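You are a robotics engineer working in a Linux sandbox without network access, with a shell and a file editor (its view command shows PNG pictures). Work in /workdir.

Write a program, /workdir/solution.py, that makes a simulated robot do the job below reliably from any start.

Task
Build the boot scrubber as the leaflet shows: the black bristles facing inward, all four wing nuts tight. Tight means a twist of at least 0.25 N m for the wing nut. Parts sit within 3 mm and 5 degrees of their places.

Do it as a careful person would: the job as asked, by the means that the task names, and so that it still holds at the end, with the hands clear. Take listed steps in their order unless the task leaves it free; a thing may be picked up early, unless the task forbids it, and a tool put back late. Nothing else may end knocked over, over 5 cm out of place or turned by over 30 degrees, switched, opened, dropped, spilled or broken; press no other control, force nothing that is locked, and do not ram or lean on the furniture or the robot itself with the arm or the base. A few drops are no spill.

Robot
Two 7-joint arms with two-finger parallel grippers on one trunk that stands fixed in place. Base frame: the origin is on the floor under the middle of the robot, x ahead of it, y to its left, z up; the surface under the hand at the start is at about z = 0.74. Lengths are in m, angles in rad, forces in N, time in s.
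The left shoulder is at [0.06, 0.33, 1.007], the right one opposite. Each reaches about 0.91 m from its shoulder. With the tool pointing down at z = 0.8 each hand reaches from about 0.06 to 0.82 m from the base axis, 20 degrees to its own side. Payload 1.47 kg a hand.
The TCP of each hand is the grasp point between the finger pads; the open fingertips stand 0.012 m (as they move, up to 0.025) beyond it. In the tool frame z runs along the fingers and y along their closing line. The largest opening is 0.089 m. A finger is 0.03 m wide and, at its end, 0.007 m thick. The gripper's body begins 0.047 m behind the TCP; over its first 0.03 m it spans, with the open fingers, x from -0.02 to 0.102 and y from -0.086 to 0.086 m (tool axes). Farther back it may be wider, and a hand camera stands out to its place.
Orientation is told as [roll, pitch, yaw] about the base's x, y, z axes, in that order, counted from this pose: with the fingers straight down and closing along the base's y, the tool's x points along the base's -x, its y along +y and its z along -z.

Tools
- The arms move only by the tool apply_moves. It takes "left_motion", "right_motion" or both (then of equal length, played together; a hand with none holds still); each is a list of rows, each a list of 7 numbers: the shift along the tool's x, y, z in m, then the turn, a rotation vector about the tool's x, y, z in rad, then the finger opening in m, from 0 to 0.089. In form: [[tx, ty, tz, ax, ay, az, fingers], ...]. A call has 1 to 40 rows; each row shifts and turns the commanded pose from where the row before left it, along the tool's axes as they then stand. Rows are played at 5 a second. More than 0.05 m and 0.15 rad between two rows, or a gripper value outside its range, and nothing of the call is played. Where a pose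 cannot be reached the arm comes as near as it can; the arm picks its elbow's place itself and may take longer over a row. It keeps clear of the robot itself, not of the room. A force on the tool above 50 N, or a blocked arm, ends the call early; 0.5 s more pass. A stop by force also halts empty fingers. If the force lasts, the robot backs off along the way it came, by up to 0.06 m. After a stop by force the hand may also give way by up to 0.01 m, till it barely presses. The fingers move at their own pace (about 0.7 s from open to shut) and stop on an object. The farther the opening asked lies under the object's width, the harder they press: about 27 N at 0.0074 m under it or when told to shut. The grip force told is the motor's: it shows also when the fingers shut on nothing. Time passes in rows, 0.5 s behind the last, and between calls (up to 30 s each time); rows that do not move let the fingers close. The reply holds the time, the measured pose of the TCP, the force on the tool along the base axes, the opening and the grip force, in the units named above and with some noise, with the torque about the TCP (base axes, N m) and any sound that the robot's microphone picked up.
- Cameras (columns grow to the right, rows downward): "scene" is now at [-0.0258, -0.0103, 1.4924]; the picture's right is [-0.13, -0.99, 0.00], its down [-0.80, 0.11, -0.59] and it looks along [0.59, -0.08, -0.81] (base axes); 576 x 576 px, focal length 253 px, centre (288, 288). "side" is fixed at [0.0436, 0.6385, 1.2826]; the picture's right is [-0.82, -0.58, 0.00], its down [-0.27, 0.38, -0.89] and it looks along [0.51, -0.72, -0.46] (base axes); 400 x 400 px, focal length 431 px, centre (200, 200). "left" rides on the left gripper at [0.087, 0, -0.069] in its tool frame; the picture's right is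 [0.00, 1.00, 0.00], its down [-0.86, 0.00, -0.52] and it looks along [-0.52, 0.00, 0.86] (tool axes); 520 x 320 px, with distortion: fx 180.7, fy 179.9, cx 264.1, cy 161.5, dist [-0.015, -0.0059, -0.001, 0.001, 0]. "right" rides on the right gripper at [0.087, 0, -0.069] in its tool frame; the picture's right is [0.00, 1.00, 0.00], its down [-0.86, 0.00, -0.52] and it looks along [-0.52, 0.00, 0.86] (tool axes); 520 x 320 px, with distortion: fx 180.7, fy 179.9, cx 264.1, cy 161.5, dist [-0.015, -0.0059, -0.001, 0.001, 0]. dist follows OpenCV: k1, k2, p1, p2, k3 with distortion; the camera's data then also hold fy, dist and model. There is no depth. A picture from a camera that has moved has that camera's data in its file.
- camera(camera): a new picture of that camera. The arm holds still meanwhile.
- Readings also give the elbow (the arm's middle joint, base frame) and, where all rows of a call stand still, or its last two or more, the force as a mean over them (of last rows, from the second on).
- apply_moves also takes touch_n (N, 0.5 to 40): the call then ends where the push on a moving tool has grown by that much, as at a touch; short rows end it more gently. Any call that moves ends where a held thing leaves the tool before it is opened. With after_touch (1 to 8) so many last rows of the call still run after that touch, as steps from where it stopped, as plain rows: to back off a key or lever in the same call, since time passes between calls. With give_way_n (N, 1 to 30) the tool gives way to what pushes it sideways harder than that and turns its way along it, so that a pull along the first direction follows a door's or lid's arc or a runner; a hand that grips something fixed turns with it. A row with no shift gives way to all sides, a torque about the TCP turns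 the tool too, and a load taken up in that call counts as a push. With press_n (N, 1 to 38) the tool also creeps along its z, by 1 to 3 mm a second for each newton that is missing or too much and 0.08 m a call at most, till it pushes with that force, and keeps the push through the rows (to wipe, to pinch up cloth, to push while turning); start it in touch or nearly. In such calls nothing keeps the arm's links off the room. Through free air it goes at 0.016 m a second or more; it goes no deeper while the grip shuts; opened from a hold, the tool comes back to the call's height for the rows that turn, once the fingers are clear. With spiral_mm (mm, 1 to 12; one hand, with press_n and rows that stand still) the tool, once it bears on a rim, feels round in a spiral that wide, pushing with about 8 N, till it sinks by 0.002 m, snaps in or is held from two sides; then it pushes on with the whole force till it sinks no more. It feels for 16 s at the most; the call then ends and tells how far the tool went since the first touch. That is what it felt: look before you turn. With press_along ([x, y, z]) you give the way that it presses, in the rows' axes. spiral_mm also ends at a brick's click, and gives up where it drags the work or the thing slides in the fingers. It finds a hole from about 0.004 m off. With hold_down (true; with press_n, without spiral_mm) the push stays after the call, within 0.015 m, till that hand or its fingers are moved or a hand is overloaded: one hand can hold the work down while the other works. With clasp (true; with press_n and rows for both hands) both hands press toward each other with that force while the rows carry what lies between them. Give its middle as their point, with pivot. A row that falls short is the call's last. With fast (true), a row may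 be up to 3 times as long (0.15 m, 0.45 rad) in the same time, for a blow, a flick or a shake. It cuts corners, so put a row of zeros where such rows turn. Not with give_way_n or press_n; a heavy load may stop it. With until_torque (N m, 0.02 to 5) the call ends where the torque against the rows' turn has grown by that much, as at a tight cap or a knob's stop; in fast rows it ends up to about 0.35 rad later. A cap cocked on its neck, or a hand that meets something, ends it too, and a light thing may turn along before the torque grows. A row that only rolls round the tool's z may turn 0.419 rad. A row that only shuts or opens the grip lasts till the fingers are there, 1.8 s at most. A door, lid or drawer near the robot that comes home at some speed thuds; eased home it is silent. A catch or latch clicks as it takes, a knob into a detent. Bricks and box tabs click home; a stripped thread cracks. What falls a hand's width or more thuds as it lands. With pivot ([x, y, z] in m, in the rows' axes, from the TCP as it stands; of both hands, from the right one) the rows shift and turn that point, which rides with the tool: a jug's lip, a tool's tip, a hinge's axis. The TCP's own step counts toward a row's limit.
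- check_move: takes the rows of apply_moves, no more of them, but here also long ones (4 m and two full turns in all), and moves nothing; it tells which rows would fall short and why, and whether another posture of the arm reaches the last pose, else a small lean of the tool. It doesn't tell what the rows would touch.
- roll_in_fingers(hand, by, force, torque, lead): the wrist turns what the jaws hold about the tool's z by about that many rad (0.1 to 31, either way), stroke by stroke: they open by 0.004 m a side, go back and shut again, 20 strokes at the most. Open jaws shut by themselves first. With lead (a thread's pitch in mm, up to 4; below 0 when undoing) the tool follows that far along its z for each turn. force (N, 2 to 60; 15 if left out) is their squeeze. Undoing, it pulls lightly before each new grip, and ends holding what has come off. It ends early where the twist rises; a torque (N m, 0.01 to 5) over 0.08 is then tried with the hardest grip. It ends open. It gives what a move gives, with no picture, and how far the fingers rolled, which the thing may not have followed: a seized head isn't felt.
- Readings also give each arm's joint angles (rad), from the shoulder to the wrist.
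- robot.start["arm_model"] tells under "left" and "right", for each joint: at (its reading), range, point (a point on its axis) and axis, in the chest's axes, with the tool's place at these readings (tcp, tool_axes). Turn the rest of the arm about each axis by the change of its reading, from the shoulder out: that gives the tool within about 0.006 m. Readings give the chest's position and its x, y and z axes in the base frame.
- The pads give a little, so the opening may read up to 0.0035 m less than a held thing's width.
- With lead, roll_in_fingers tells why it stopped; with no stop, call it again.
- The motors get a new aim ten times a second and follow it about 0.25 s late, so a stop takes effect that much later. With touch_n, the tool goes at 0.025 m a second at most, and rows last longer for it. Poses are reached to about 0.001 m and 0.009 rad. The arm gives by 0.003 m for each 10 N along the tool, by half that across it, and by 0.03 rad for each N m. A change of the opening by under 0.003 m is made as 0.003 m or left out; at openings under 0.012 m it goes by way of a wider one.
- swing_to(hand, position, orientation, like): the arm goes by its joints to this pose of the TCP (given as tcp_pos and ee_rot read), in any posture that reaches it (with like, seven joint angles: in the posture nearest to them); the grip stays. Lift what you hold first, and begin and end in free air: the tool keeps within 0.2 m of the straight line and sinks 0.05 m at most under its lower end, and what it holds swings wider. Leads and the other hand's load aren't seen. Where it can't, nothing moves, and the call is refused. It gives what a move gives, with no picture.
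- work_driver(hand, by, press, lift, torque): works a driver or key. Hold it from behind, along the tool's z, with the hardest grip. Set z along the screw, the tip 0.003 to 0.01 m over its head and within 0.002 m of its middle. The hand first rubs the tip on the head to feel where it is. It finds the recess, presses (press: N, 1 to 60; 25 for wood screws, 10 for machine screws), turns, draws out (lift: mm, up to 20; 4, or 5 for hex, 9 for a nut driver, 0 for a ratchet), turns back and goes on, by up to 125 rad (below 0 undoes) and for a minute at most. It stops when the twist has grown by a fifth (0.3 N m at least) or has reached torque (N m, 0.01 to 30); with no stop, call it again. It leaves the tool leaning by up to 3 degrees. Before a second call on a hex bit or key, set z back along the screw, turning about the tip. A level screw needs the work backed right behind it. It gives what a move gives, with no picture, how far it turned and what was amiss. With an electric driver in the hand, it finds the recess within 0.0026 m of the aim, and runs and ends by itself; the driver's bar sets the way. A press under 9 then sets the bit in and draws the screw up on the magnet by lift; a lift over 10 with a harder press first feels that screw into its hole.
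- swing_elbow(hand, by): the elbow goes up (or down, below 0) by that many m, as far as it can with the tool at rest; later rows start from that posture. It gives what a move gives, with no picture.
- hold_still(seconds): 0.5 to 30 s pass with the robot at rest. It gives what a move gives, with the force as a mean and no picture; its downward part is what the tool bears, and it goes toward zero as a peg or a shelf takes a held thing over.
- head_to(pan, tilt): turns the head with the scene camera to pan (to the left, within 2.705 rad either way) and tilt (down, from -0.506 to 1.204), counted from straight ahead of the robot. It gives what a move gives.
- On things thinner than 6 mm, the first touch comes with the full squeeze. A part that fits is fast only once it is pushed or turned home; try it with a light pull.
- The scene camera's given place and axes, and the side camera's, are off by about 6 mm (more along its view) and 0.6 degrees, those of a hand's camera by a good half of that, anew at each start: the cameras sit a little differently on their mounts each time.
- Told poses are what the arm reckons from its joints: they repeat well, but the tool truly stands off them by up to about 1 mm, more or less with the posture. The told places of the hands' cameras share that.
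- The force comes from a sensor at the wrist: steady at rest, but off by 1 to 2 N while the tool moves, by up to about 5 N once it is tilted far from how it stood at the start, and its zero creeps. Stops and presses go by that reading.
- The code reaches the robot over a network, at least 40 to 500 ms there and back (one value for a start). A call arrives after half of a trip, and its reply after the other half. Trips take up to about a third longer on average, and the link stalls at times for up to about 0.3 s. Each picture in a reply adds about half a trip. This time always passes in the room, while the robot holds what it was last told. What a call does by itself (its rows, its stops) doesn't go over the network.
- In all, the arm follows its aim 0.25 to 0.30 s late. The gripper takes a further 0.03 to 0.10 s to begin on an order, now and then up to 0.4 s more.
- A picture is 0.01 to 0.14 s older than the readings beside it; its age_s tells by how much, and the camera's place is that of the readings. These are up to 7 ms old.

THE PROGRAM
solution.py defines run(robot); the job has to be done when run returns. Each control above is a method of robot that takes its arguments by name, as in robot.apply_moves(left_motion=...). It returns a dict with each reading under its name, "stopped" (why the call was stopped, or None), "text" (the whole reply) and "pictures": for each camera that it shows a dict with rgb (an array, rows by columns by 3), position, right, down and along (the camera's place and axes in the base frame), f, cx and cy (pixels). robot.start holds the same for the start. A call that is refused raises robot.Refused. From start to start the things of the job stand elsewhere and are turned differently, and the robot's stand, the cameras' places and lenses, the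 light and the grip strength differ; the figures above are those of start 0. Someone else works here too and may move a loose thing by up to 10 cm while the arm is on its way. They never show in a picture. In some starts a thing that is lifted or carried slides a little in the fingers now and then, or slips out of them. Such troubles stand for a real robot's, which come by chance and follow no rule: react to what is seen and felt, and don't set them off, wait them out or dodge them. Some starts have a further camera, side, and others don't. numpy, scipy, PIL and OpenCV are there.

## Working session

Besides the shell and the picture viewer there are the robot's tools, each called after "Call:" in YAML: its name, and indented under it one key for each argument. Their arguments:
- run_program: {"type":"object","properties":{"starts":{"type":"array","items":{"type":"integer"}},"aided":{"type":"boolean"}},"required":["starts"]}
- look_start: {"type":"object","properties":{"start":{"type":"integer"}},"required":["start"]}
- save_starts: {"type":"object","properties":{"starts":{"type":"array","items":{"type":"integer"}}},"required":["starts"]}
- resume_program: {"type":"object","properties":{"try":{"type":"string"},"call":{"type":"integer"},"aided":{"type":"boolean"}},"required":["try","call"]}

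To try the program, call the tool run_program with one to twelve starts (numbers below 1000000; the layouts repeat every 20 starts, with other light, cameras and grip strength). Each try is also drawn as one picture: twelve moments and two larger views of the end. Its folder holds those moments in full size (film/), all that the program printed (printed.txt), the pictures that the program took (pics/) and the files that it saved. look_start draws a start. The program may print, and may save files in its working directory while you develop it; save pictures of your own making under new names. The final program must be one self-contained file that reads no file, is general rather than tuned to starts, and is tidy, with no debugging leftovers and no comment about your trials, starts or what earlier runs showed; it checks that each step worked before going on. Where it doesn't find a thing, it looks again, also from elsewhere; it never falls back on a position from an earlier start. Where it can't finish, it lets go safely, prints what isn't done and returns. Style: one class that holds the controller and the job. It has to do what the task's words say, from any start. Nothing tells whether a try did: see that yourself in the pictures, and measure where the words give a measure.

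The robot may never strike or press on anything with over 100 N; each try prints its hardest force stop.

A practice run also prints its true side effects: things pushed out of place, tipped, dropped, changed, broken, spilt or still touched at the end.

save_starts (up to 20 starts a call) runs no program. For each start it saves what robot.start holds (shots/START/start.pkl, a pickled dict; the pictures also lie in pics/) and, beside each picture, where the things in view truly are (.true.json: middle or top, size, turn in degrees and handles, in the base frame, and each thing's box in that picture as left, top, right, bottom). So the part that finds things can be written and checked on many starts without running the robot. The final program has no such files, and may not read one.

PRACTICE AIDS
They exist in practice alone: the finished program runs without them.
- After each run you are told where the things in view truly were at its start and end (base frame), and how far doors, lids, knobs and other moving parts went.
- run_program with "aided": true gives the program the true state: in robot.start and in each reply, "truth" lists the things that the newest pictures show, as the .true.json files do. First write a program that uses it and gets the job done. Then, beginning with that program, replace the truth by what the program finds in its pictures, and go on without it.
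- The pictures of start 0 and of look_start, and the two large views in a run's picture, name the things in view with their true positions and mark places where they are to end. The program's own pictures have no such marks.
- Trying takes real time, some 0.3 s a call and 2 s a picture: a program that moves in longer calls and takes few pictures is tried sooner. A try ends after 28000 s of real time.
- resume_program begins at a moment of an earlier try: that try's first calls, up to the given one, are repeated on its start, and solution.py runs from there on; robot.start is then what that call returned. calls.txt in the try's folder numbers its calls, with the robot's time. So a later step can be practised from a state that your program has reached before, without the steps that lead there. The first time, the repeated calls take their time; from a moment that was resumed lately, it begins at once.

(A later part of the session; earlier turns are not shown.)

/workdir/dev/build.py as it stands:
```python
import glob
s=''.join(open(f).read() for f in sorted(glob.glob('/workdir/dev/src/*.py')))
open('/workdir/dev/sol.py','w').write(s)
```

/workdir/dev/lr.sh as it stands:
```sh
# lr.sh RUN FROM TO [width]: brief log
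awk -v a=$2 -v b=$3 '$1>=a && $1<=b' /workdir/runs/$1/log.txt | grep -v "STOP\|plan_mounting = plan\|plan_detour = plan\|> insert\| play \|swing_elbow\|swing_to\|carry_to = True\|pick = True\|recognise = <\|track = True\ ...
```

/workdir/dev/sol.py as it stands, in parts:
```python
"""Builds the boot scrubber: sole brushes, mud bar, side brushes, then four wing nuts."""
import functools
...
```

```bash
cd /workdir; grep -v "CHECK\|recognise = \|lower\|  play\|STOP\|swing_\|plan_\|seat_of = None" runs/021_start63/log.txt | sed 's/ hold<[^>]*>//; s/ plan(.*//; s/ cpu[0-9.]*//; s/side brush/SI/; s/wing nut/N/' | cut -c1-200 | head -70
```

```text
   0 p  0      0  CORRUPT frame<0.5016 0.0977 0.7399 y26.0 t0.2>
   0 p  0      0  > mount SI
   7 p  2    261   inspect = True  SI<0.5583 0.3715 0.7404 y-19.8 t0.0> ERR[0.1 0.7 0.4] tt0
   8 p  2    261   > pick SI<0.5583 0.3715 0.7404 y-19.8 t0.0>
  10 p  3    264    track = True  SI<0.5585 0.3714 0.7402 y-19.7 t0.0> ERR[0.3 0.6 0.2] tt0 sup [0.95] 1
  15 p  4    272    measure_hold = True  SI<0.5586 0.3708 0.7596 y-19.6 t0.3> ERR[ 0.3  0.1 -0.5] tt1 sup [0.93, 0.93, 0.76, 0.39, 0.93] 5
  15 p  4    272   pick = True  SI<0.5586 0.3708 0.7596 y-19.6 t0.3>
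  15 p  4    272   > insert SI<0.5586 0.3708 0.7596 y-19.6 t0.3>
  16 p  4    280    carry_to = True  SI<0.4544 0.1923 0.8811 y-154.0 t0.0>
  17 p  5    280    measure_hold = True  SI<0.4545 0.1918 0.8815 y-154.1 t0.1> ERR[ 0.6  0.2 -0.5] tt0 sup [0.9, 0.9, 0.91, 0.39, 0.9] 5
  17 p  5    280    track_frame = False frame<0.5016 0.0977 0.7399 y26.0 t0.2> sup [0.36, 0.28, 0.34, 0.36, 0.33, 0.33, 0.29, 0.35] 27
  17 p  5    280   insert = False  SI<0.4545 0.1918 0.8815 y-154.1 t0.1>
  18 p  5    290    carry_to = True  SI<0.5595 0.3721 0.7752 y-19.9 t0.1>
  22 p  5    299   set_down = None  SI<0.5590 0.3717 0.7399 y-19.9 t0.1>
  26 p  7    305   inspect = True  SI<0.5585 0.3711 0.7402 y-19.9 t0.0> ERR[0.2 0.2 0.2] tt0
  37 p 12    337   measure_frame = True frame<0.4620 0.0309 0.7400 y8.8 t0.1>[ 0.0035  0.0018  0.0047 -0.0083 -0.0023  0.0004] sup [0.8, 0.38] 2
  38 p 12    337   > pick SI<0.5585 0.3711 0.7402 y-19.9 t0.0>
  40 p 13    347    track = True  SI<0.5584 0.3711 0.7402 y-19.9 t0.0> ERR[0.2 0.2 0.2] tt0 sup [0.98] 1
  45 p 14    354    measure_hold = True  SI<0.5584 0.3717 0.7594 y-20.1 t0.4> ERR[ 0.4  0.8 -0.6] tt0 sup [0.85, 0.85, 0.85, 0.37, 0.85] 5
  45 p 14    354   pick = True  SI<0.5584 0.3717 0.7594 y-20.1 t0.4>
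  45 p 14    354   > insert SI<0.5584 0.3717 0.7594 y-20.1 t0.4>
  46 p 14    364    carry_to = True  SI<0.4461 0.1338 0.8799 y-170.9 t0.3>
  47 p 15    364    measure_hold = True  SI<0.4460 0.1339 0.8800 y-171.0 t0.2> ERR[ 0.1  0.  -0.1] tt0 sup [0.85, 0.85, 0.85, 0.43, 0.85] 5
  47 p 15    364    track_frame = True frame<0.4620 0.0313 0.7400 y8.8 t0.1> sup [0.87] 1
  49 p 16    366    measure_hold = True  SI<0.4464 0.1350 0.8548 y-171.4 t0.3> ERR[ 0.5  0.1 -0.3] tt0 sup [0.86, 0.86, 0.86, 0.36, 0.86] 5
  49 p 16    366    track_frame = True frame<0.4620 0.0311 0.7400 y8.8 t0.1> sup [0.87] 1
  52 p 16    382   insert = True  SI<0.4466 0.1348 0.7917 y-171.4 t0.1>
  58 p 18    391    track_frame = True frame<0.4619 0.0310 0.7400 y8.8 t0.1> sup [0.84] 1
  58 p 18    391   inspect = True  SI<0.4460 0.1348 0.7917 y-171.3 t0.1> ERR[ 0.2 -0.  -0.3] tt0
  58 p 18    391   seat_of = 1  SI<0.4460 0.1348 0.7917 y-171.3 t0.1>
  58 p 18    391  mount = None 
  58 p 18    391  CORRUPT frame<0.4477 0.0440 0.7400 y3.1 t0.1>
  58 p 18    391  > mount SI
  64 p 20    406   inspect = True  SI<0.5399 -0.3098 0.7386 y139.0 t0.9> ERR[-0.4 -0.  -1.3] tt0
  66 p 20    406   > pick SI<0.5399 -0.3098 0.7386 y139.0 t0.9>
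  68 p 21    412    track = True  SI<0.5406 -0.3094 0.7392 y138.6 t0.8> ERR[ 0.3  0.4 -0.7] tt0 sup [0.81] 1
  73 p 22    420    measure_hold = True  SI<0.5402 -0.3094 0.7593 y138.5 t0.7> ERR[-0.1  0.3 -0.5] tt0 sup [0.69, 0.68, 0.52, 0.41, 0.68, 0.76, 0.78, 0.76] 80
  73 p 22    420   pick = True  SI<0.5402 -0.3094 0.7593 y138.5 t0.7>
  73 p 22    420   > insert SI<0.5402 -0.3094 0.7593 y138.5 t0.7>
  74 p 22    430    carry_to = True  SI<0.4546 -0.0607 0.8806 y2.9 t0.3>
  75 p 23    430    measure_hold = True  SI<0.4546 -0.0606 0.8804 y2.9 t0.2> ERR[-0.1  0.5  0.4] tt1 sup [0.73, 0.73, 0.73, 0.45, 0.73, 0.77, 0.77, 0.77] 80
  75 p 23    430    track_frame = False frame<0.4477 0.0440 0.7400 y3.1 t0.1> sup [0.28, 0.27, 0.24, 0.27, 0.4, 0.3, 0.24, 0.29] 27
  75 p 23    430   insert = False  SI<0.4546 -0.0606 0.8804 y2.9 t0.2>
  76 p 23    441    carry_to = True  SI<0.5401 -0.3085 0.7752 y139.0 t0.5>
  80 p 23    451   set_down = None  SI<0.5401 -0.3099 0.7397 y139.0 t0.4>
  84 p 25    457   inspect = True  SI<0.5400 -0.3102 0.7392 y139.0 t0.4> ERR[-0.2 -0.6 -0.8] tt0
  96 p 30    486   measure_frame = True frame<0.4619 0.0307 0.7400 y8.8 t0.0>[ 0.0037  0.0018  0.0045 -0.0088 -0.0033  0.0006] sup [0.41, 0.75] 2
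 100 p 30    495   > pick SI<0.5400 -0.3102 0.7392 y139.0 t0.4>
 102 p 31    500    track = True  SI<0.5402 -0.3097 0.7395 y138.8 t0.2> ERR[-0.  -0.2 -0.5] tt0 sup [0.85] 1
 107 p 32    508    measure_hold = True  SI<0.5401 -0.3096 0.7591 y138.9 t0.2> ERR[-0.1 -0.  -0.8] tt0 sup [0.73, 0.75, 0.54, 0.46, 0.73, 0.8, 0.8, 0.71] 80
 107 p 32    508   pick = True  SI<0.5401 -0.3096 0.7591 y138.9 t0.2>
 107 p 32    508   > insert SI<0.5401 -0.3096 0.7591 y138.9 t0.2>
 108 p 32    518    carry_to = True  SI<0.4788 -0.0726 0.8806 y8.6 t0.3>
 109 p 33    518    measure_hold = True  SI<0.4789 -0.0720 0.8802 y8.7 t0.4> ERR[-0.1  0.9 -0.8] tt0 sup [0.72, 0.75, 0.44, 0.36, 0.72] 5
 109 p 33    518    track_frame = True frame<0.4616 0.0305 0.7400 y8.9 t0.0> sup [0.81] 1
 111 p 34    521    measure_hold = True  SI<0.4781 -0.0745 0.8547 y8.8 t0.1> ERR[-0.   0.4 -0.3] tt0 sup [0.77, 0.77, 0.48, 0.37, 0.78] 5
 111 p 34    521    track_frame = True frame<0.4619 0.0306 0.7400 y8.9 t0.0> sup [0.82] 1
 114 p 34    537   insert = True  SI<0.4789 -0.0726 0.7923 y9.2 t0.2>
 120 p 36    547    track_frame = True frame<0.4614 0.0307 0.7400 y8.9 t0.0> sup [0.83] 1
 120 p 36    547   inspect = True  SI<0.4781 -0.0717 0.7921 y9.1 t0.0> ERR[-1.1  1.1  0.1] tt0
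 120 p 36    547   seat_of = 0  SI<0.4781 -0.0717 0.7921 y9.1 t0.0>
 120 p 36    547  mount = None 
 120 p 36    547  CORRUPT frame<0.3885 -0.0211 0.7400 y-2.6 t0.0>
 120 p 36    547  > mount N
 124 p 38    559    track = True  peg board<0.2995 -0.2574 0.7408 y90.0 t0.3> ERR[ 0.5 -2.4  1.3] tt0 sup [0.73] 1
 124 p 38    559   inspect = True  N<0.3729 -0.3491 0.7403 y-113.8 t0.0> ERR[-0.1 -0.1 -0.2] tt0
 125 p 38    559   > pick N<0.3729 -0.3491 0.7403 y-113.8 t0.0>
 127 p 39    562    track = True  N<0.3728 -0.3492 0.7404 y-114.1 t0.0> ERR[-0.2 -0.2 -0.1] tt0 sup [0.72] 1
 132 p 40    569    measure_hold = True  N<0.3729 -0.3491 0.7605 y-114.0 t0.4> ERR[-0.1 -0.2  0.9] tt0 sup [0.76, 0.74, 0.47, 0.35, 0.76] 5
 132 p 40    569   pick = True  N<0.3729 -0.3491 0.7605 y-114.0 t0.4>
```

```bash
cd /workdir/dev; ls; wc -l src/*; cat mk.sh; ls /workdir; ls /workdir/* -d | head -50
```

```text
__pycache__
build.py
cal.pkl
cal0.py
cal0_left.npy
cal0_right.npy
cal1.npy
cal1.py
cal1l.npy
cam.py
cases.py
col.pkl
col3.pkl
crop.py
data.py
devtail.py
e1.py
e2.py
e3.py
e4.py
ed.py
el.py
lf.py
lg.sh
lr.sh
mk.sh
mkres.py
mlib.py
mlib2.py
mont.py
ov1.py
ov2.py
ov3.py
pv.py
rc.py
sol.py
src
src_v1
src_v2
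src_v3
src_v4
survey.py
t_bar.py
t_bar2.py
t_bar3.py
t_bar4.py
t_bar5.py
t_cal.py
t_cl.py
t_col.py
t_col2.py
t_col3.py
t_dim.py
t_em.py
t_fing.py
t_glob.py
t_glob2.py
t_hb.py
t_loc.py
t_mask.py
t_mv.py
t_ov.py
t_p.py
t_plan.py
t_reach.py
t_rec.py
t_rel.py
t_rest.py
t_rest2.py
t_sc.py
t_sc2.py
t_scene.py
t_way.py
t_x.py
t_z.py
tl.py
tt.py
v1.py
v2.py
v3.py
v4.py
v5.py
x1.py
x2.py
x3.py
x4.py
x5.py
x6.py
x7.py
xlib.py
  102 src/00_head.py
  152 src/10_shapes.py
  145 src/20_pictures.py
  213 src/30_search.py
  213 src/40_plan.py
  831 src/50_job.py
 1656 total
cd /workdir/dev; python build.py; cat sol.py devtail.py > ../solution.py; python -c "import ast;ast.parse(open('/workdir/solution.py').read())"
dev
pics
runs
shots
solution.py
start0
view
/workdir/dev
/workdir/pics
/workdir/runs
/workdir/shots
/workdir/solution.py
/workdir/start0
/workdir/view
```

```bash
cd /workdir/dev; cat src/00_head.py src/10_shapes.py src/20_pictures.py
```

```text
"""Builds the boot scrubber: sole brushes, mud bar, side brushes, then four wing nuts."""
import functools
import itertools
from types import SimpleNamespace as Record

import cv2
import numpy as np
from scipy import ndimage
from scipy.optimize import least_squares
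from scipy.spatial import KDTree
from scipy.spatial.transform import Rotation

TABLE = 0.74                        # height of the bench top
SIDE = {"left": 1, "right": -1}
OTHER = {"left": "right", "right": "left"}
UP = np.array([0.0, 0.0, 1.0])
HAND_DOWN = np.diag([-1.0, 1.0, -1.0])

# How surfaces look. Bare steel is METAL where it mirrors the sky and MIRROR where it mirrors the bench.
BENCH, WOOD, FIBRE, BLACK, METAL, MIRROR, PLATE, ORANGE, PAPER, ROOM, UNSEEN = range(11)
# look, share; then against the bench: log brightness, spread; redness, its slope, spread; yellowness, spread
TINTS = [
    (BENCH, 0.8, 0.0, 0.16, 1.0, -0.35, 0.07, 0.0, 0.011),
    (BENCH, 0.2, -0.6, 0.45, 1.2, -0.35, 0.18, 0.0, 0.022),
    (WOOD, 0.5, 0.48, 0.17, 0.97, -1.2, 0.19, 0.058, 0.021),
    (WOOD, 0.3, -0.4, 0.4, 1.76, -0.65, 0.2, 0.067, 0.02),
    (WOOD, 0.2, -1.2, 0.35, 2.45, -0.55, 0.3, 0.096, 0.05),
    (FIBRE, 1.0, -0.65, 0.4, 1.85, -0.75, 0.28, 0.125, 0.046),
    (BLACK, 0.8, -2.0, 0.45, 0.1, 0.0, 0.22, 0.0, 0.04),
    (BLACK, 0.2, -1.2, 0.5, 0.8, 0.0, 0.5, 0.0, 0.05),
    (METAL, 0.55, 0.5, 0.3, 0.08, -0.1, 0.17, 0.008, 0.015),
    (METAL, 0.45, -0.5, 0.5, 0.15, 0.0, 0.25, 0.04, 0.04),
    (MIRROR, 0.8, -0.65, 0.4, 1.1, -1.0, 0.4, 0.01, 0.027),
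    (MIRROR, 0.2, -1.0, 0.5, 0.2, 0.0, 0.35, 0.06, 0.05),
    (PLATE, 0.85, -0.45, 0.35, -0.14, 0.0, 0.14, 0.092, 0.032),
    (PLATE, 0.15, -2.0, 0.5, 0.1, 0.0, 0.35, 0.09, 0.08),
    (ORANGE, 0.9, -0.05, 0.3, 1.42, -0.75, 0.18, 0.0, 0.018),
    (ORANGE, 0.1, -1.7, 0.35, 2.1, 0.0, 0.5, -0.1, 0.08),
    (PAPER, 0.6, 0.6, 0.25, 0.09, -0.1, 0.1, 0.02, 0.012),
    (PAPER, 0.4, -0.5, 0.6, 0.35, 0.1, 0.4, 0.035, 0.03),
]


# ---------------------------------------------------------------- poses

def spin(rotation_vector):
    if np.ndim(rotation_vector) == 1:
        return cv2.Rodrigues(np.array(rotation_vector, float))[0]
    return Rotation.from_rotvec(rotation_vector).as_matrix()


def pose(point=(0, 0, 0), axes=np.eye(3)):
    result = np.eye(4)
    result[:3, :3], result[:3, 3] = axes, point
    return result


def flat(x, y, z, yaw=0.0):
    return pose((x, y, z), spin(UP * yaw))


def shifted(place, by):
    return pose(place[:3, 3] + by, place[:3, :3])


def nudged(place, change):
    """The pose shifted by change[:3] and turned by change[3:], both in its own axes."""
    return place @ pose(change[:3], spin(change[3:6]))


def carry(place, points):
    return points @ place[:3, :3].T + place[:3, 3]


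def unit(vectors):
    return vectors / (np.linalg.norm(vectors, axis=-1, keepdims=True) + 1e-12)


def inverse(place):
    return pose(-place[:3, 3] @ place[:3, :3], place[:3, :3].T)


def tilt(place):
    return np.arccos(np.clip(place[2, 2], -1, 1))


def wrap(angle):
    return (angle + np.pi) % (2 * np.pi) - np.pi


def swing(start, end):
    """The smallest rotation vector that takes one direction to another."""
    normal = start[[1, 2, 0]] * end[[2, 0, 1]] - start[[2, 0, 1]] * end[[1, 2, 0]]
    return unit(normal) * np.arctan2(np.linalg.norm(normal), start @ end)


def gap(a, b):
    """Distance and angle between two poses."""
    cosine = (np.trace(a[:3, :3].T @ b[:3, :3]) - 1) / 2
    return np.linalg.norm(a[:3, 3] - b[:3, 3]), np.arccos(np.clip(cosine, -1, 1))


# ---------------------------------------------------------------- shapes (drawn in mm)

def prism(outline, low, high, look, order=(0, 1, 2), crisp=True):
    """A convex solid: the outline swept from low to high, its axes then put in that order."""
    n = len(outline)
    corners = np.array([(*q, z) for z in (low, high) for q in outline])[:, order] / 1000
    faces = [list(range(n)), list(range(n, 2 * n))]
    faces += [[i, (i + 1) % n, (i + 1) % n + n, i + n] for i in range(n)]
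    first = corners[[face[:3] for face in faces]]
    normals = unit(np.cross(first[:, 1] - first[:, 0], first[:, 2] - first[:, 1]))
    normals *= np.sign(((first[:, 0] - corners.mean(0)) * normals).sum(1))[:, None]
    edges = [edge for i in range(n) for edge in (
        (i, (i + 1) % n, 0, i + 2), (i + n, (i + 1) % n + n, 1, i + 2), (i, i + n, i + 2, (i - 1) % n + 2))]
    wire = np.vstack([np.linspace(corners[a], corners[b], 2 + int(np.linalg.norm(corners[a] - corners[b]) / 0.02))
                      for a, b, _, _ in edges])
    return Record(corners=corners, faces=faces, edges=edges, wire=np.unique(wire, axis=0), normals=normals,
                  offsets=(normals * first[:, 0]).sum(1), look=look, crisp=crisp)


def block(x, y, z, look, crisp=True):
    return prism([(x[0], y[0]), (x[1], y[0]), (x[1], y[1]), (x[0], y[1])], *z, look, crisp=crisp)


def rod(x, y, radius, z, look, crisp=True, sides=16):
    angles = np.arange(sides) * 2 * np.pi / sides
    return prism(np.c_[x + radius * np.cos(angles), y + radius * np.sin(angles)], *z, look, crisp=crisp)


def depth_in(solid, points):
    return (solid.offsets - points @ solid.normals.T).min(-1)


def hidden(points, eye, solids):
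    """Which of the points the solids hide from the eye."""
    sight = eye - points
    start = points + unit(sight) * 0.0006
    result = np.zeros(len(points), bool)
    for solid in solids:
        rate = sight @ solid.normals.T + 1e-12
        crossing = (solid.offsets - start @ solid.normals.T) / rate
        result |= np.where(rate < 0, crossing, 0).max(1) < np.where(rate > 0, crossing, 1).min(1)
    return result


def skin(solids, spacing):
    """Evenly spread surface points with their normals, areas and looks."""
    rows = []
    for solid in solids:
        for face, normal in zip(solid.faces, solid.normals):
            ring = solid.corners[face]
            along = unit(ring[1] - ring[0])
            basis = np.array([along, np.cross(normal, along)])
            plane = (ring - ring[0]) @ basis.T
            size = np.ptp(plane, axis=0)
            counts = np.maximum(np.round(size / spacing), 1).astype(int)
            grid = plane.min(0) + (np.indices(counts).reshape(2, -1).T + 0.5) * size / counts
            points = ring[0] + grid @ basis
            keep = depth_in(solid, points) > -1e-6
            for other in solids:
                if other is not solid:
                    keep &= depth_in(other, points + normal * 0.0002) < 0
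            rows += [(*q, *normal, np.prod(size / counts), solid.look) for q in points[keep]]
    rows = np.array(rows, np.float32)
    return Record(points=rows[:, :3], normals=rows[:, 3:6], areas=rows[:, 6], looks=rows[:, 7].astype(int))


def seams(solids, spacing):
    """Points along the crisp edges, with the edges' directions and their two faces' normals."""
    rows, creased = [], []
    for solid in (solid for solid in solids if solid.crisp):
        for a, b, one, two in solid.edges:
            start, step = solid.corners[a], solid.corners[b] - solid.corners[a]
            length = np.linalg.norm(step)
            count = max(round(length / spacing), int(length > 0.001))
            rows += [(start + step * (i + 0.5) / count, unit(step), solid.normals[one], solid.normals[two])
                     for i in range(count)]
            creased += [solid.look != PLATE and solid.normals[one] @ solid.normals[two] < 0.3] * count
    points, tangents, one, two = np.array(rows).reshape(-1, 4, 3).transpose(1, 0, 2)
    return Record(points=points, tangents=tangents, faces=np.array([one, two]), creased=np.array(creased))


def shape(solids, spacing, seam_spacing=0.004, rolls=(0,)):
    """A thing's model. rolls are the angles about its x, in degrees, at which it can lie on the bench."""
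    corners = np.vstack([solid.corners for solid in solids])
    return Record(solids=solids, corners=corners, middle=(corners.min(0) + corners.max(0)) / 2,
                  size=np.ptp(corners, axis=0), skin=skin(solids, spacing), seams=seams(solids, seam_spacing),
                  cloud=np.vstack([corners, skin(solids, max(spacing / 3, 0.005)).points]), sights=None,
                  hull=[block(*zip(corners.min(0) * 1000, corners.max(0) * 1000), BLACK)],
                  attitudes=spin(np.outer(np.radians(rolls), (1, 0, 0))))


def make_shapes():
    """The things on the bench. Each has x along its length and stands on z = 0."""
    both = (-1, 1)
    frame = [block((-124.8, 99.6), (-134.5, 134.5), (3, 11.3), PLATE), block((-99, 75), (-110, 110), (0, 3), PLATE, False)]
    for a, b in itertools.product(both, both):
        frame += [rod(74 * a, 31 * b, 3, (11, 32), METAL, sides=8),
                  rod(65 * a, 105 * b, 9.7, (11, 51), PLATE, sides=12),
                  rod(65 * a, 105 * b, 3.5, (51, 108), METAL, sides=8),
                  block(sorted((-110 + 4 * a, -110 + 11 * a)), sorted((59 * b, 79 * b)), (11, 39), PLATE)]
    frame += [block((-114, -106), sorted((72 * b, 79 * b)), (11, 39), PLATE, False) for b in both]
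    sole = [block((-90, 90), (-25, 25), (0, 18), WOOD), block((-57, 57), (-22, 22), (18, 42), FIBRE, False)]
    sole += [rod(74 * a, 0, 4.35, (-0.05, 18.05), BLACK) for a in both]
    side = [block((-90, 90), (-14, 14), (0, 40), WOOD), block((-45, 45), (14, 42), (3, 37), BLACK, False)]
    side += [rod(65 * a, 0, 4.35, (-0.05, 40.05), BLACK) for a in both]
    wing = np.array([(6, 10), (11, 18.5), (14, 20.5), (18, 21), (20.5, 15), (17, 8), (9, 3)])
    nut = [rod(0, 0, 9, (0, 10), METAL), rod(0, 0, 4, (-0.05, 10.05), BLACK, sides=12)]
    nut += [prism(wing * (a, 1), -2, 2, METAL, (0, 2, 1)) for a in both]
    board = [block((-115, 115), (-25, 25), (0, 8), ORANGE)]
    board += [rod(x, 0, 3, (8, 17), ORANGE, False, 6) for x in (-90, -30, 30, 90)]
    rest = [block((-50, 50), sorted((4 * a, 25 * a)), (0, 16), ORANGE) for a in both]
    bar = [block((-70, 70), (-3, 3), (0, 45), METAL)]
    stocked = rest + [block((-70, 70), (-3, 3), (4, 49), METAL)]
    leaflet = [prism([(0, 0), (135, 265), (137, 264), (2, 0)], -210, 210, PAPER, (2, 0, 1))]
    return {"frame": shape(frame, 0.02), "sole brush": shape(sole, 0.011, rolls=(0, 90, 180)),
            "side brush": shape(side, 0.011, rolls=(0, 90, -90)),
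            "mud bar": shape(bar, 0.008, rolls=(0, 90)),
            "wing nut": shape(nut, 0.0028, 0.002, rolls=(0, 90, 123)), "peg board": shape(board, 0.013),
            "rest": shape(rest, 0.011), "rest with bar": shape(stocked, 0.009), "leaflet": shape(leaflet, 0.03, 0.01),
            "hand brush": shape([block((-170, 170), (-40, 40), (0, 80), UNSEEN)], 0.03)}


SHAPES = make_shapes()


def fingertip(width):
    """How far the fingers reach beyond the TCP at that opening."""
    return np.sqrt(0.055 ** 2 - (0.035465 - (0.0889 - width) / 2) ** 2) - 0.030039


def finger_solids(width):
    tip, inner = fingertip(width) * 1000, width * 500
    outlines = [[(0, 0), (7, 0), (7, -17), (0, -17)], [(0, -17), (11, -17), (11, -42), (0, -42)],
                [(0, -42), (14, -40), (42, -74), (42, -95), (3, -95)]]
    return [prism((np.array(outline) + (inner, tip)) * (side, 1), -half, half, BLACK, (2, 0, 1))
            for outline, half in zip(outlines, (14, 15, 16)) for side in (-1, 1)]


@functools.lru_cache(None)
def hand_solids(millimetres):
    """The fingers at that opening, then knuckles, palm, camera, body and wrist, in the tool's axes."""
    tip, inner, outer = fingertip(millimetres / 1000) * 1000, millimetres / 2, 57 + millimetres / 3
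    knuckle = np.array([(inner + 14, -38), (outer - 6, -59), (outer, -70), (outer, -95), (inner, -95)]) + (0, tip)
    return finger_solids(millimetres / 1000) + [prism(knuckle * (side, 1), -14, 14, BLACK, (2, 0, 1)) for side in (-1, 1)] + [
        block((-22, 22), (-54, 54), (-80, -46), BLACK), block((60, 110), (-27, 27), (-115, -53), BLACK),
        block((-44, 70), (-56, 56), (-190, -80), BLACK), block((-64, 64), (-64, 64), (-310, -190), BLACK)]



def hand_points(opening):
    return np.vstack([solid.wire for solid in hand_solids(round(1000 * opening))])

# ---------------------------------------------------------------- pictures

def make_view(name, picture, correction):
    """A picture, freed of lens distortion, with its camera. The told place is kept apart from the corrected one."""
    left, _, right = np.linalg.svd(np.array([picture["right"], picture["down"], picture["along"]], float).T)
    told = pose(picture["position"], left @ right)
    focal = np.array([picture["f"], picture.get("fy", picture["f"])])
    centre = np.array([picture["cx"], picture["cy"]]) - 0.5
    rgb = picture["rgb"].astype(np.float32)
    matrix = np.array([[focal[0], 0, centre[0]], [0, focal[1], centre[1]], [0, 0, 1]])
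    maps = cv2.initUndistortRectifyMap(matrix, np.array(picture.get("dist", np.zeros(5)), float), None, matrix,
                                       rgb.shape[1::-1], cv2.CV_32FC1)
    rgb = cv2.remap(rgb, *maps, cv2.INTER_CUBIC, borderMode=cv2.BORDER_REPLICATE).clip(0, 255)
    return Record(name=name, rgb=rgb, told=told, place=nudged(told, correction), focal=focal, centre=centre,
                  tints=None, screens=[], blind=np.zeros(rgb.shape[:2], np.uint8))


def project(view, points, place=None):
    place = view.place if place is None else place
    local = (points - place[:3, 3]) @ place[:3, :3]
    return local[..., :2] / np.maximum(local[..., 2:], 0.005) * view.focal + view.centre


def ground(view, pixels, height):
    """Where the rays of these pixels come to that height."""
    rays = ((pixels - view.centre) / view.focal) @ view.place[:3, :2].T + view.place[:3, 2]
    return view.place[:3, 3] + rays * ((height - view.place[2, 3]) / np.minimum(rays[..., 2], -0.02))[..., None]


def sample(image, pixels, blend=cv2.INTER_LINEAR):
    """The image at a table of pixels, 0 outside it."""
    return cv2.remap(image, pixels.astype(np.float32), None, blend)


def paint(image, view, solid, place, value):
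    """Fills the solid's outline in the image."""
    points = carry(place, solid.wire)
    points = points[(points - view.place[:3, 3]) @ view.place[:3, 2] > 0.02]
    if len(points) > 2:
        pixels = np.round(project(view, points) * 4).astype(np.int32)
        cv2.fillConvexPoly(image, cv2.convexHull(pixels), int(value), shift=2)


def mask_hand(view, tool, width):
    """Marks the part of a hand camera's picture that the hand itself fills."""
    view.screens = [(hand_solids(round(width * 1000))[:6], tool)]
    for solid in view.screens[0][0]:
        paint(view.blind, view, solid, tool, 1)
    view.blind[-14:] = 1
    view.blind = cv2.dilate(view.blind, np.ones((3, 3), np.uint8))


def expected_looks(view, bench, things):
    """What each pixel should show if the things are where they are believed to be."""
    looks = np.full(view.blind.shape, ROOM, np.uint8)
    paint(looks, view, bench, np.eye(4), BENCH)
    layers = []
    for thing in things:
        for solid in SHAPES[thing.kind].solids:
            corners = carry(thing.place, solid.corners)
            distance = np.linalg.norm(corners.mean(0) - view.place[:3, 3])
            layers.append((corners[:, 2].max() > TABLE + 0.013, -distance, solid, thing.place))
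    for *_, solid, place in sorted(layers, key=lambda layer: layer[:2]):
        paint(looks, view, solid, place, solid.look)
    looks[view.blind > 0] = UNSEEN
    return looks


def find_edges(view, model, place, reach, screens=()):
    """Pairs the model's visible edge points with the picture's edges, up to reach pixels off."""
    eye = carry(inverse(place), view.place[:3, 3])
    facing = (model.seams.faces * unit(eye - model.seams.points)).sum(2)
    keep = (facing[0] * facing[1] < 0) | ((facing.min(0) > 0.15) & model.seams.creased)
    keep[keep] = ~hidden(model.seams.points[keep], eye, model.solids)
    points, tangents = model.seams.points[keep], model.seams.tangents[keep]
    world = carry(place, points)
    pixels = project(view, world)
    along = unit(project(view, carry(place, points + tangents * 0.0005)) - pixels)
    keep = (world - view.place[:3, 3]) @ view.place[:3, 2] > 0.02
    keep &= np.all((pixels > 5) & (pixels < np.array(view.blind.shape[::-1]) - (6, 14)), 1)
    framed = keep.sum()
    for solids, stand in view.screens + [(SHAPES[other.kind].solids, other.place) for other in screens]:
        back = inverse(stand)
        keep &= ~hidden(carry(back, world), carry(back, view.place[:3, 3]), solids)
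    if not keep.any():
        return None
    points, pixels, along = points[keep], pixels[keep], along[keep]
    across = along[:, ::-1] * (1, -1)
    steps = np.arange(-reach - 1.5, reach + 1.51, 0.25)
    line = pixels[:, None] + across[:, None] * steps[:, None]
    profile = np.mean([sample(view.rgb, line + along[:, None] * k, cv2.INTER_CUBIC) for k in (-0.7, 0, 0.7)], 0)
    slope = ndimage.gaussian_filter1d(profile, 2.2, axis=1, order=1) * 4
    strength = np.linalg.norm(slope, axis=2)
    peak = (strength >= np.roll(strength, 1, 1)) & (strength > np.roll(strength, -1, 1)) & (abs(steps) <= reach)
    best = (strength * peak * np.exp(-(steps / reach) ** 2)).argmax(1)
    rows = np.arange(len(best))
    before, top, after = (strength[rows, np.clip(best + k, 0, len(steps) - 1)] for k in (-1, 0, 1))
    offset = steps[best] + 0.125 * (before - after) / np.minimum(before - 2 * top + after, -1e-6)
    weight = np.clip((top / np.sqrt(profile[rows, best].mean(1).clip(0) + 20) - 0.4) / 1.2, 0, 1) * peak[rows, best]
    return Record(view=view, points=points, pixels=pixels + across * offset[:, None] * peak[rows, best, None],
                  across=across, weight=weight, rising=np.sign(slope[rows, best].sum(1)), framed=framed)


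def fit_edges(views, model, place, spread, reaches=(4, 2.5, 1.5), screens=(), mount=None, in_sight=0.0):
    """Fits a pose to the edges in the views. spread is how far each of its six parts may be off.

    With mount = (correction, spread) the camera's place on its mount is fitted too. Gives the pose, the share of
    its visible edge points that the pictures bear out, and the camera's correction. The share is marked down where
    the screens leave less than in_sight of the edges to be seen.
    """
    correction, mount_spread = mount or (np.zeros(6), np.zeros(6))
    spreads = np.r_[spread, mount_spread, 0.2]
    free = spreads > 0
    change = np.zeros(13)

    def spell_out(values):
        change[free] = values * spreads[free]
        return nudged(place, change)

    def misses(values):
        now = spell_out(values)
        return np.concatenate([
            ((project(e.view, carry(now, e.points), nudged(e.view.told, correction + change[6:12]) if mount else None)
              - e.pixels) * e.across).sum(1) + change[12] * e.rising for e in edges])

    def cost(values):
        miss = misses(values)
        return np.r_[weight * np.sign(miss) * np.sqrt(np.log1p((miss / softness) ** 2)), values]

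    values, support = np.zeros(free.sum()), 0.0
    for reach in reaches:
        edges = [find_edges(view, model, spell_out(values), reach, screens) for view in views]
        edges = [e for e in edges if e]
        if not edges:
            break
        weight, softness = np.concatenate([e.weight for e in edges]), reach / 3
        values = least_squares(cost, values, method="lm", diff_step=None, xtol=1e-3, ftol=1e-4, max_nfev=150).x
        borne_out = (abs(misses(values)) < 0.8) & (weight > 0.1)
        support = borne_out.sum() / max(len(borne_out), in_sight * sum(e.framed for e in edges), 15 * len(views))
        if mount:
            for view in views:
                view.place = nudged(view.told, correction + change[6:12])
    return spell_out(values), support, correction + change[6:12]
```

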